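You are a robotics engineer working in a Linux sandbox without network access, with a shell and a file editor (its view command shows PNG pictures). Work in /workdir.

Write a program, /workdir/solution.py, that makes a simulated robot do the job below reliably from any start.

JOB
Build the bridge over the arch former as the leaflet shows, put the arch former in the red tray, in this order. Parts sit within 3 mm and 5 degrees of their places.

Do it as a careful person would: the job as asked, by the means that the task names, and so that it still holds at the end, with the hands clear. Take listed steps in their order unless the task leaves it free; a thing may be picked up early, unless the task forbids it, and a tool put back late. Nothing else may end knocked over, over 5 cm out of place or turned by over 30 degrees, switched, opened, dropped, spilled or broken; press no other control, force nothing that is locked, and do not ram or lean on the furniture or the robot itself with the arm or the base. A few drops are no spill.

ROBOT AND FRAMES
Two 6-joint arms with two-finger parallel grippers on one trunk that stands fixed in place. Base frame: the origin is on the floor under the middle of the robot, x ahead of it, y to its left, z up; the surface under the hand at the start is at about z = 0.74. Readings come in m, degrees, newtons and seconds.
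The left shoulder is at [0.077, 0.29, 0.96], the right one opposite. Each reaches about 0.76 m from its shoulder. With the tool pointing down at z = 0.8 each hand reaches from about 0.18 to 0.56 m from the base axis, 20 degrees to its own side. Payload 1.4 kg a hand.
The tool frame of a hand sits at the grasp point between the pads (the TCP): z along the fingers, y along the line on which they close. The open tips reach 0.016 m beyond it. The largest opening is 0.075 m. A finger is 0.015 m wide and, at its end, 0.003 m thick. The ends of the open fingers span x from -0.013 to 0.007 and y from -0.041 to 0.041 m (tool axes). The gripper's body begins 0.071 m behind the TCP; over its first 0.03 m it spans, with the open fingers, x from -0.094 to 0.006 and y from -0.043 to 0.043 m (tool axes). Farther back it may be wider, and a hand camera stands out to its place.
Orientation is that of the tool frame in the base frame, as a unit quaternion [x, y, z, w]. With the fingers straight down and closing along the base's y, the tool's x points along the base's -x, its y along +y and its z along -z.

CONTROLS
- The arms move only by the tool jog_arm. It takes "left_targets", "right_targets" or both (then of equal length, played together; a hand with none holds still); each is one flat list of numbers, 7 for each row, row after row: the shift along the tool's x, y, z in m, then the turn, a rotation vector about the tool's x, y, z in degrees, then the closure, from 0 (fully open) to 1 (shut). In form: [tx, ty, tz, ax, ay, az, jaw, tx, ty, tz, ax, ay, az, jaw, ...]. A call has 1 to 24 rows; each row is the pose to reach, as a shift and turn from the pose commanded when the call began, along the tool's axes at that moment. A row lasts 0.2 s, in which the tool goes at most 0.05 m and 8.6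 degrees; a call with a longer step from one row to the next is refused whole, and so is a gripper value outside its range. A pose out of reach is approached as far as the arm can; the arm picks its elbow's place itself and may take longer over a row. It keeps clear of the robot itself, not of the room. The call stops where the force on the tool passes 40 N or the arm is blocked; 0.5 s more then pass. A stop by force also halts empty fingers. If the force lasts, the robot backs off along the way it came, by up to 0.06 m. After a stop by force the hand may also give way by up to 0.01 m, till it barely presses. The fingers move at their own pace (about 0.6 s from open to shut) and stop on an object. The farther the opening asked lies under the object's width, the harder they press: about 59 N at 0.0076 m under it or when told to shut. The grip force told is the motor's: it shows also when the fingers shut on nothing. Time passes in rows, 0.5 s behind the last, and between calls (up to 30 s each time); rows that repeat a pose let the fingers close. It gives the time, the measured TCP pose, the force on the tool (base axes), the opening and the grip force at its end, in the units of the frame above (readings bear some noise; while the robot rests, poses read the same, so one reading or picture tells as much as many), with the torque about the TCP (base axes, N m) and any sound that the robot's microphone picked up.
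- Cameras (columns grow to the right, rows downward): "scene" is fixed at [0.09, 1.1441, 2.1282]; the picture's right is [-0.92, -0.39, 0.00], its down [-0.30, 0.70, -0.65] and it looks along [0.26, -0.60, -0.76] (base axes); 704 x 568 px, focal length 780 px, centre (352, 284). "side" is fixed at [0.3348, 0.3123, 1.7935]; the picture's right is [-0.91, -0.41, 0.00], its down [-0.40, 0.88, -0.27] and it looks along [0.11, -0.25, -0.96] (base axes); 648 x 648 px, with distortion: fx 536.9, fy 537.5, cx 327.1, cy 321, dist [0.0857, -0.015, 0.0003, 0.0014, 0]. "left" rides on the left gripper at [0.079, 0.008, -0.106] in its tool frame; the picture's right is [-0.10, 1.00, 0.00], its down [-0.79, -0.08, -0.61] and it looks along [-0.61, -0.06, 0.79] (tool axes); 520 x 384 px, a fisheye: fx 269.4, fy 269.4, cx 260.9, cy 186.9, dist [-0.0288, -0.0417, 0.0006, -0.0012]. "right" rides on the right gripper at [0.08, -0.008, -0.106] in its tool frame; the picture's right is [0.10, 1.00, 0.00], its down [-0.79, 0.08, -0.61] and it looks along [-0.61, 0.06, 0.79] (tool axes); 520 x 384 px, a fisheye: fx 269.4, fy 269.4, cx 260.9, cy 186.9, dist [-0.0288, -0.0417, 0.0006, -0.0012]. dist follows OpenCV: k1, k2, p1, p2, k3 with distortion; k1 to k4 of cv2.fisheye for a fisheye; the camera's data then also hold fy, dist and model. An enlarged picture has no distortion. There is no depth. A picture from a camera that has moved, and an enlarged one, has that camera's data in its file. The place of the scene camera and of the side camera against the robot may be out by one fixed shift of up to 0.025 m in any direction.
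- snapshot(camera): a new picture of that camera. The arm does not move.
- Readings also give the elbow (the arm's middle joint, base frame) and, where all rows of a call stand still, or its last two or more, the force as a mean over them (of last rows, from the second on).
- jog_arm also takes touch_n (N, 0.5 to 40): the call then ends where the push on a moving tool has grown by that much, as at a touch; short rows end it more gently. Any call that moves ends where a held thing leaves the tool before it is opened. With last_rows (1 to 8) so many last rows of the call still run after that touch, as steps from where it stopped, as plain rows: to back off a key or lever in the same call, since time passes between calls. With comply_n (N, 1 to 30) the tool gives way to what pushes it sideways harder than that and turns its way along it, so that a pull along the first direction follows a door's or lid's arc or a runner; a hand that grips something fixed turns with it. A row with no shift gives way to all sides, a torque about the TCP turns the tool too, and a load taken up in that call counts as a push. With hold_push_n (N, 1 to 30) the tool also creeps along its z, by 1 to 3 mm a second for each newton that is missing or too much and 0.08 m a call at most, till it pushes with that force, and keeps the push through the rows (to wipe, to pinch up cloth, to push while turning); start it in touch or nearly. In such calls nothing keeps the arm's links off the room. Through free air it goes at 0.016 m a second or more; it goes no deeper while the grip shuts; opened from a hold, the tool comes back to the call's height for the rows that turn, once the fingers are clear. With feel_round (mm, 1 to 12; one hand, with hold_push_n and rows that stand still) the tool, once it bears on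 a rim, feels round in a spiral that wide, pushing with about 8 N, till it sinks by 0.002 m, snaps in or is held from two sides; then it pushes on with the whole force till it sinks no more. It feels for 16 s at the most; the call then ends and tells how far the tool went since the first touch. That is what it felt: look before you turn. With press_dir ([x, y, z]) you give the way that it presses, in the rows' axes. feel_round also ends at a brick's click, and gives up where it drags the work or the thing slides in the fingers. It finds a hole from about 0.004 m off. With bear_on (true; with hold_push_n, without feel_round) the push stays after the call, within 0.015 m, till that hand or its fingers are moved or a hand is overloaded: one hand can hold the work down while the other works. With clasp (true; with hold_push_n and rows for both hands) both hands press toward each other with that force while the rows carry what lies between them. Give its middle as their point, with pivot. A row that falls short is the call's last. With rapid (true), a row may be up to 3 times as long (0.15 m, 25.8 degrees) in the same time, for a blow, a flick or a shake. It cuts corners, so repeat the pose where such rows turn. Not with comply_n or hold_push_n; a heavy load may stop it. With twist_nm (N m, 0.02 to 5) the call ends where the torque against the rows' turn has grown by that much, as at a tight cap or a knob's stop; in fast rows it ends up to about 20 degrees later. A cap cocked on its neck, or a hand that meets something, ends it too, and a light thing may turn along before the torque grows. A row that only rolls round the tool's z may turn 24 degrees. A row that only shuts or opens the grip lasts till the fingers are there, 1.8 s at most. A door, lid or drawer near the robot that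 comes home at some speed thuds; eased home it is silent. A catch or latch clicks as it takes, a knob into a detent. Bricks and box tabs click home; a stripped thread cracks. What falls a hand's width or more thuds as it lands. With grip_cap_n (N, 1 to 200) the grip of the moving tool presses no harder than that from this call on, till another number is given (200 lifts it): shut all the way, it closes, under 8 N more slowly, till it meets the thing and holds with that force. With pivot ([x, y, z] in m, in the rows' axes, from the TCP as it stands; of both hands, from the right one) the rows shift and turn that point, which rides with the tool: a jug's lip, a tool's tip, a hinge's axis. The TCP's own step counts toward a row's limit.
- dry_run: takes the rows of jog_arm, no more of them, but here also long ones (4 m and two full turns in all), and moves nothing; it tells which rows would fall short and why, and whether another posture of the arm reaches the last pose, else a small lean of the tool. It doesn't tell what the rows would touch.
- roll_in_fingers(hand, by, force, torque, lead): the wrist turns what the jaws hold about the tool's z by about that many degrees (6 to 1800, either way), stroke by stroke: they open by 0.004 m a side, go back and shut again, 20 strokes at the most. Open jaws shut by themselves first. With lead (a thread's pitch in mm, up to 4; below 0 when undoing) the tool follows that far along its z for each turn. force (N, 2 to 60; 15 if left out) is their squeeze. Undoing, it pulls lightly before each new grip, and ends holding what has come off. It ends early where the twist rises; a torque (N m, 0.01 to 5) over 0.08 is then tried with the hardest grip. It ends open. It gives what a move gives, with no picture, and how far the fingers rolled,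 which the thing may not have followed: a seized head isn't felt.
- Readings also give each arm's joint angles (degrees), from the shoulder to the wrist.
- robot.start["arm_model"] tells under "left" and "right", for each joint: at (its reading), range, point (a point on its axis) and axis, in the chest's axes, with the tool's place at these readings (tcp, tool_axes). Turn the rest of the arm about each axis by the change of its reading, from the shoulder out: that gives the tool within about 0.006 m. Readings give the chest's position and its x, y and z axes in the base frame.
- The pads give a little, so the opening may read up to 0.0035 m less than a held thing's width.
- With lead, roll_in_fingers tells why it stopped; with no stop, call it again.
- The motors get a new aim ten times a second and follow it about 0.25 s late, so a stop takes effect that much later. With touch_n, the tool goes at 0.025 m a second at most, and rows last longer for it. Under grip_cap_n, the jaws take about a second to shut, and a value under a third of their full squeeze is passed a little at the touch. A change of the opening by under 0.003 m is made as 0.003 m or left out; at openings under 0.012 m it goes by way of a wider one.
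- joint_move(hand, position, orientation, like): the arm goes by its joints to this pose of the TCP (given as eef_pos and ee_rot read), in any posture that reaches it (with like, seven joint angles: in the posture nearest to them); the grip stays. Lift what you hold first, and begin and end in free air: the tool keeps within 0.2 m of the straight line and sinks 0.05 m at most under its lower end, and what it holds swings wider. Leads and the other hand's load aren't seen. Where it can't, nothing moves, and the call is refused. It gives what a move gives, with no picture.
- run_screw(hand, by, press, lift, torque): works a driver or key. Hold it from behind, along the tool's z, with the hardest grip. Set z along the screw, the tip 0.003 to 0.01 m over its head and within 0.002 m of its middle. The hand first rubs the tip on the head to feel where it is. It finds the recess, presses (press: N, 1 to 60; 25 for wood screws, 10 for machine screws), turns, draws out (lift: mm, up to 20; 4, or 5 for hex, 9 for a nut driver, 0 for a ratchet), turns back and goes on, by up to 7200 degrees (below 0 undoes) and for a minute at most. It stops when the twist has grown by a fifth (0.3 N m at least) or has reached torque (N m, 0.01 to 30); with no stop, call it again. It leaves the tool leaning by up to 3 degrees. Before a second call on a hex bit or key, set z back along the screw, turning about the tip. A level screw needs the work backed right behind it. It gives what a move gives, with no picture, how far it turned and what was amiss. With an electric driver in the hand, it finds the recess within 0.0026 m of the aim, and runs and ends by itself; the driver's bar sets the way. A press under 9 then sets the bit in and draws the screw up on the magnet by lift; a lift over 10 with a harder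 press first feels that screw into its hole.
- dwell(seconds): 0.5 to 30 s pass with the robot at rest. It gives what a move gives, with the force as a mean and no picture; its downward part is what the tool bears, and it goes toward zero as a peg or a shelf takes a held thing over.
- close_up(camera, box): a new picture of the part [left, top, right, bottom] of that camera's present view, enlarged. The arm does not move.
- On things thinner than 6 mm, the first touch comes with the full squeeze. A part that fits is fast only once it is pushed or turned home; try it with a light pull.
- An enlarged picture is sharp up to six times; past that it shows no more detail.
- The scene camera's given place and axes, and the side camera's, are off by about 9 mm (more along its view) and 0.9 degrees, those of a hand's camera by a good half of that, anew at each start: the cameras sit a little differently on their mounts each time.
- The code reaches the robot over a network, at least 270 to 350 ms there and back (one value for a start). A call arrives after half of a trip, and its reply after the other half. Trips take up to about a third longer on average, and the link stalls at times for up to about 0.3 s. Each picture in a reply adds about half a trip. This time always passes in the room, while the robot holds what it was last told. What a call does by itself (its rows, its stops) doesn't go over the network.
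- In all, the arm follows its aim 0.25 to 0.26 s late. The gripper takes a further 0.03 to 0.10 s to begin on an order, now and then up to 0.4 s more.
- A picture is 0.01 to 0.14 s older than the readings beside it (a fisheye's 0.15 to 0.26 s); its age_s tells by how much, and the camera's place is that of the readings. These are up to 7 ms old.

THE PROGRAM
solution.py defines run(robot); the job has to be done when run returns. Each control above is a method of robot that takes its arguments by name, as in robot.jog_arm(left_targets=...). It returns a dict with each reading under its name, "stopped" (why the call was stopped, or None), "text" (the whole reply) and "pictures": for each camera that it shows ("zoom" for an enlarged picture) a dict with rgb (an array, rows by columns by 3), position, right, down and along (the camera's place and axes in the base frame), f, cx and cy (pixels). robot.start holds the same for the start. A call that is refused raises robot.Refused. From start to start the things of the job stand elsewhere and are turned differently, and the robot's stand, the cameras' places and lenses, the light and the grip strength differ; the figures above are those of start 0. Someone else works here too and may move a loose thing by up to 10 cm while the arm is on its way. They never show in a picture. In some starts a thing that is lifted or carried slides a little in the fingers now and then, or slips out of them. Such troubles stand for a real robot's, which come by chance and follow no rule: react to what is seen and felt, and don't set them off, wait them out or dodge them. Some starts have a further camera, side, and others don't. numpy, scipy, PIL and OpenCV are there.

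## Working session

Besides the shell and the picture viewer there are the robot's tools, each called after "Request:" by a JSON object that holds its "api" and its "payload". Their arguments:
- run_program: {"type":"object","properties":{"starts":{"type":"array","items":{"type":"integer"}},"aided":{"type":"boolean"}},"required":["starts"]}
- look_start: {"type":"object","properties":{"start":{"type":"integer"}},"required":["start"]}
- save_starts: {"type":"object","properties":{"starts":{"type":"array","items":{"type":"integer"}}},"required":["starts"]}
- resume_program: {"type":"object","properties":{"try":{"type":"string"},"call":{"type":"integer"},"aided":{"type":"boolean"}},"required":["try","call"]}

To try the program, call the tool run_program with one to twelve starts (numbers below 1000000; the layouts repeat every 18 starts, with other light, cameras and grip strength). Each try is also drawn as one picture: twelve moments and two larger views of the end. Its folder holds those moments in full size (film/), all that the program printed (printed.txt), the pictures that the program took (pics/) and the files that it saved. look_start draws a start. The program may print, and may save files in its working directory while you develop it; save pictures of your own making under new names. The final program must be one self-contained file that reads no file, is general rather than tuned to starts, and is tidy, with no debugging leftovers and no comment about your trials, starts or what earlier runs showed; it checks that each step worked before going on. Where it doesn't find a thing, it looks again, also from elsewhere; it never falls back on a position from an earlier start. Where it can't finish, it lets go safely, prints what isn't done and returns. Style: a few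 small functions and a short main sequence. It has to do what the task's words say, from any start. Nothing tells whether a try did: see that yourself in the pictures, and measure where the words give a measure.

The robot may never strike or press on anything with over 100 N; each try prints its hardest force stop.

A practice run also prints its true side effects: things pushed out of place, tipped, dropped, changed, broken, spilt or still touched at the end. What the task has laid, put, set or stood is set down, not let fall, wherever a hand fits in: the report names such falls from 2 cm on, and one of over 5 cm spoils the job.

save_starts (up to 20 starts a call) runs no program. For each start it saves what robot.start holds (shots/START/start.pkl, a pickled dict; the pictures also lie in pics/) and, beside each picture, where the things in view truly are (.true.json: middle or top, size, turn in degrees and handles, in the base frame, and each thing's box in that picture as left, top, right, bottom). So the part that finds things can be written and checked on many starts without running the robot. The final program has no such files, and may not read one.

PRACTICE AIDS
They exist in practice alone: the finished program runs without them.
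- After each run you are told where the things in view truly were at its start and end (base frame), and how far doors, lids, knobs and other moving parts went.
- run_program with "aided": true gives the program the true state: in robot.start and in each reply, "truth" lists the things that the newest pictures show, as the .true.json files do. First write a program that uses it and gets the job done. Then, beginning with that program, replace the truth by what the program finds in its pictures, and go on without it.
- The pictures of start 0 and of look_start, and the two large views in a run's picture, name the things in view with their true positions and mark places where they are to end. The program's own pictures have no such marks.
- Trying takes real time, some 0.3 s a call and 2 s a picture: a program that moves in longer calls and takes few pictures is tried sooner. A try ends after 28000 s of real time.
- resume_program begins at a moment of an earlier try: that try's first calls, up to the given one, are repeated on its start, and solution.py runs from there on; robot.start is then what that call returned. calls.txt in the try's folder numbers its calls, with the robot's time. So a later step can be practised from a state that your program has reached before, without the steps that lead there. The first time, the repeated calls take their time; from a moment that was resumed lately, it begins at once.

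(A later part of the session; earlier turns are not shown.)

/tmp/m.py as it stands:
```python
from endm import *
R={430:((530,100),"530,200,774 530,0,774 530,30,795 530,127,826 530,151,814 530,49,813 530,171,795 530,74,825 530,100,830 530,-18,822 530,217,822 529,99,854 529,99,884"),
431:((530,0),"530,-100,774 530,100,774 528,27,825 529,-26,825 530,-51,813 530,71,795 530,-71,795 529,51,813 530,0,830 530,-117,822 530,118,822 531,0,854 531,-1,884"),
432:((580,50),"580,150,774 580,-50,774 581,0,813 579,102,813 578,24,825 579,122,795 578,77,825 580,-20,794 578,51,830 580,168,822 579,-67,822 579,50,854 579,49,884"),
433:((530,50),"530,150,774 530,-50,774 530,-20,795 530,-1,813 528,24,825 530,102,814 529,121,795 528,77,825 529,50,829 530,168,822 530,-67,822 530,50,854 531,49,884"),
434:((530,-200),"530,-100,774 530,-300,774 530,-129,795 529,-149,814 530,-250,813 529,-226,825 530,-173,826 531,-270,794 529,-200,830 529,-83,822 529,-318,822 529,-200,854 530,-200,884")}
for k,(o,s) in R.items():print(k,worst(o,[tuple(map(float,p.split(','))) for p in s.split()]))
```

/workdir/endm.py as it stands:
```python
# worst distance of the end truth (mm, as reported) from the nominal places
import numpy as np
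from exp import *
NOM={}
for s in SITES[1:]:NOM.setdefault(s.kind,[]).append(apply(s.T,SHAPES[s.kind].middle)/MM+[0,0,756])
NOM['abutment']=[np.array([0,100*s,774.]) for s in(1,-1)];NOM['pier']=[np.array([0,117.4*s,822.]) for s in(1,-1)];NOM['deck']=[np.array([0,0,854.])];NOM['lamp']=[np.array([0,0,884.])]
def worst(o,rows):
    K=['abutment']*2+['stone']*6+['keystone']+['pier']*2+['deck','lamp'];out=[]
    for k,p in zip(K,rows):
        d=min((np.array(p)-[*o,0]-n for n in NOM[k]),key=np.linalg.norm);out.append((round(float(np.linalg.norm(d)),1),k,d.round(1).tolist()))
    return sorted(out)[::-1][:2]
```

View /workdir/runs/046_start432/film.png

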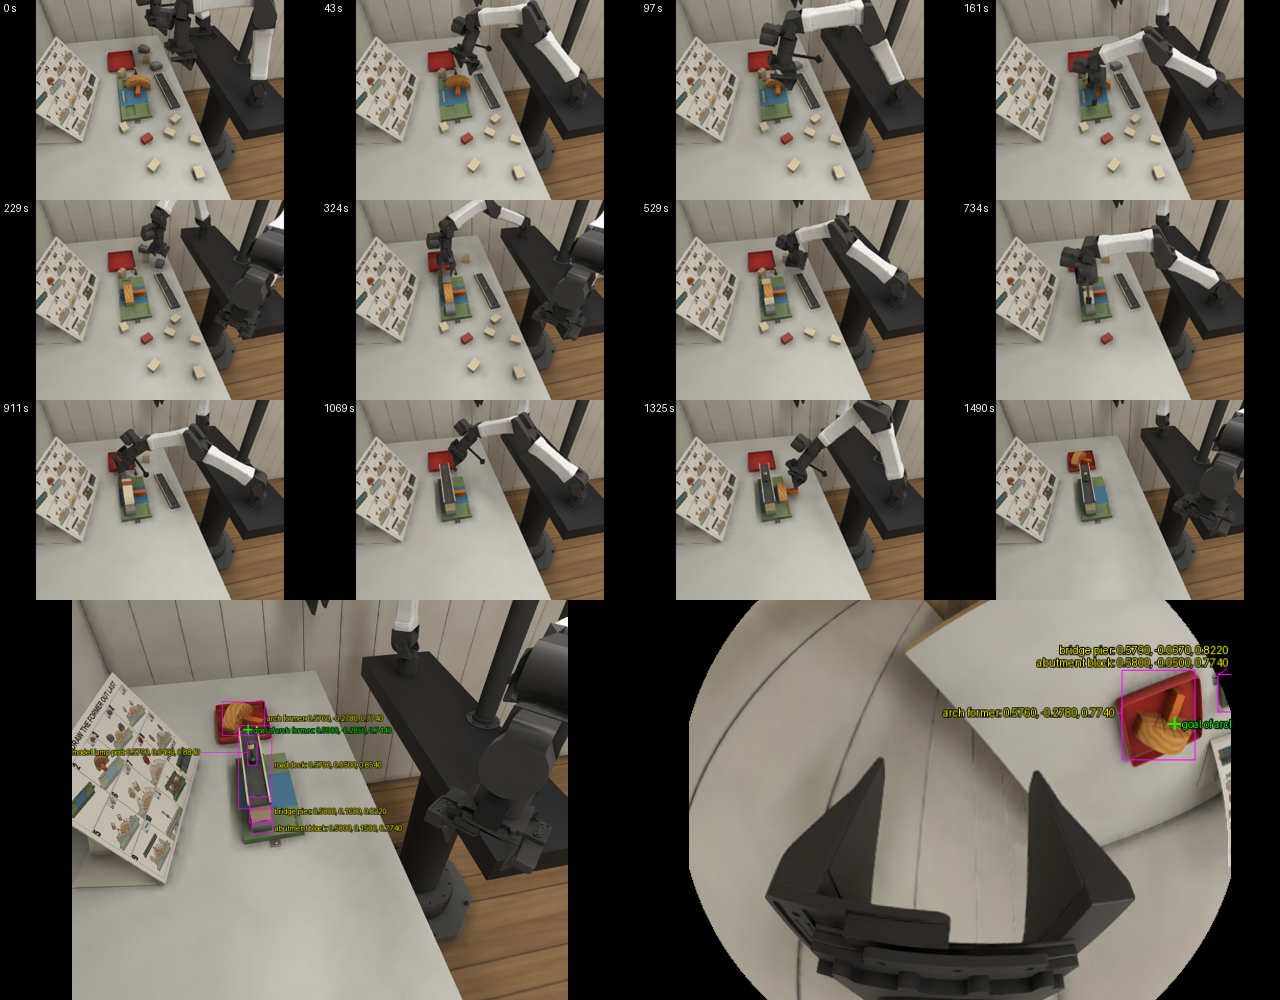

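```bash
cd /workdir && OMP_NUM_THREADS=1 PYTHONPATH=.:$PYTHONPATH timeout 40 python3 /tmp/m.py
```

```text
430 [(1.7, 'stone', [0.0, 1.3, 1.0]), (1.4, 'lamp', [-1.0, -1.0, 0.0])]
431 [(2.1, 'stone', [-2.0, 0.4, -0.3]), (1.7, 'stone', [0.0, 1.3, 1.0])]
432 [(2.7, 'stone', [-1.0, 2.3, 1.0]), (2.3, 'keystone', [-2.0, 1.0, 0.5])]
433 [(2.1, 'stone', [-2.0, 0.6, -0.3]), (2.1, 'stone', [-2.0, 0.4, -0.3])]
434 [(1.7, 'stone', [0.0, 1.3, 1.0]), (1.4, 'stone', [-1.0, 0.4, 0.9])]
```

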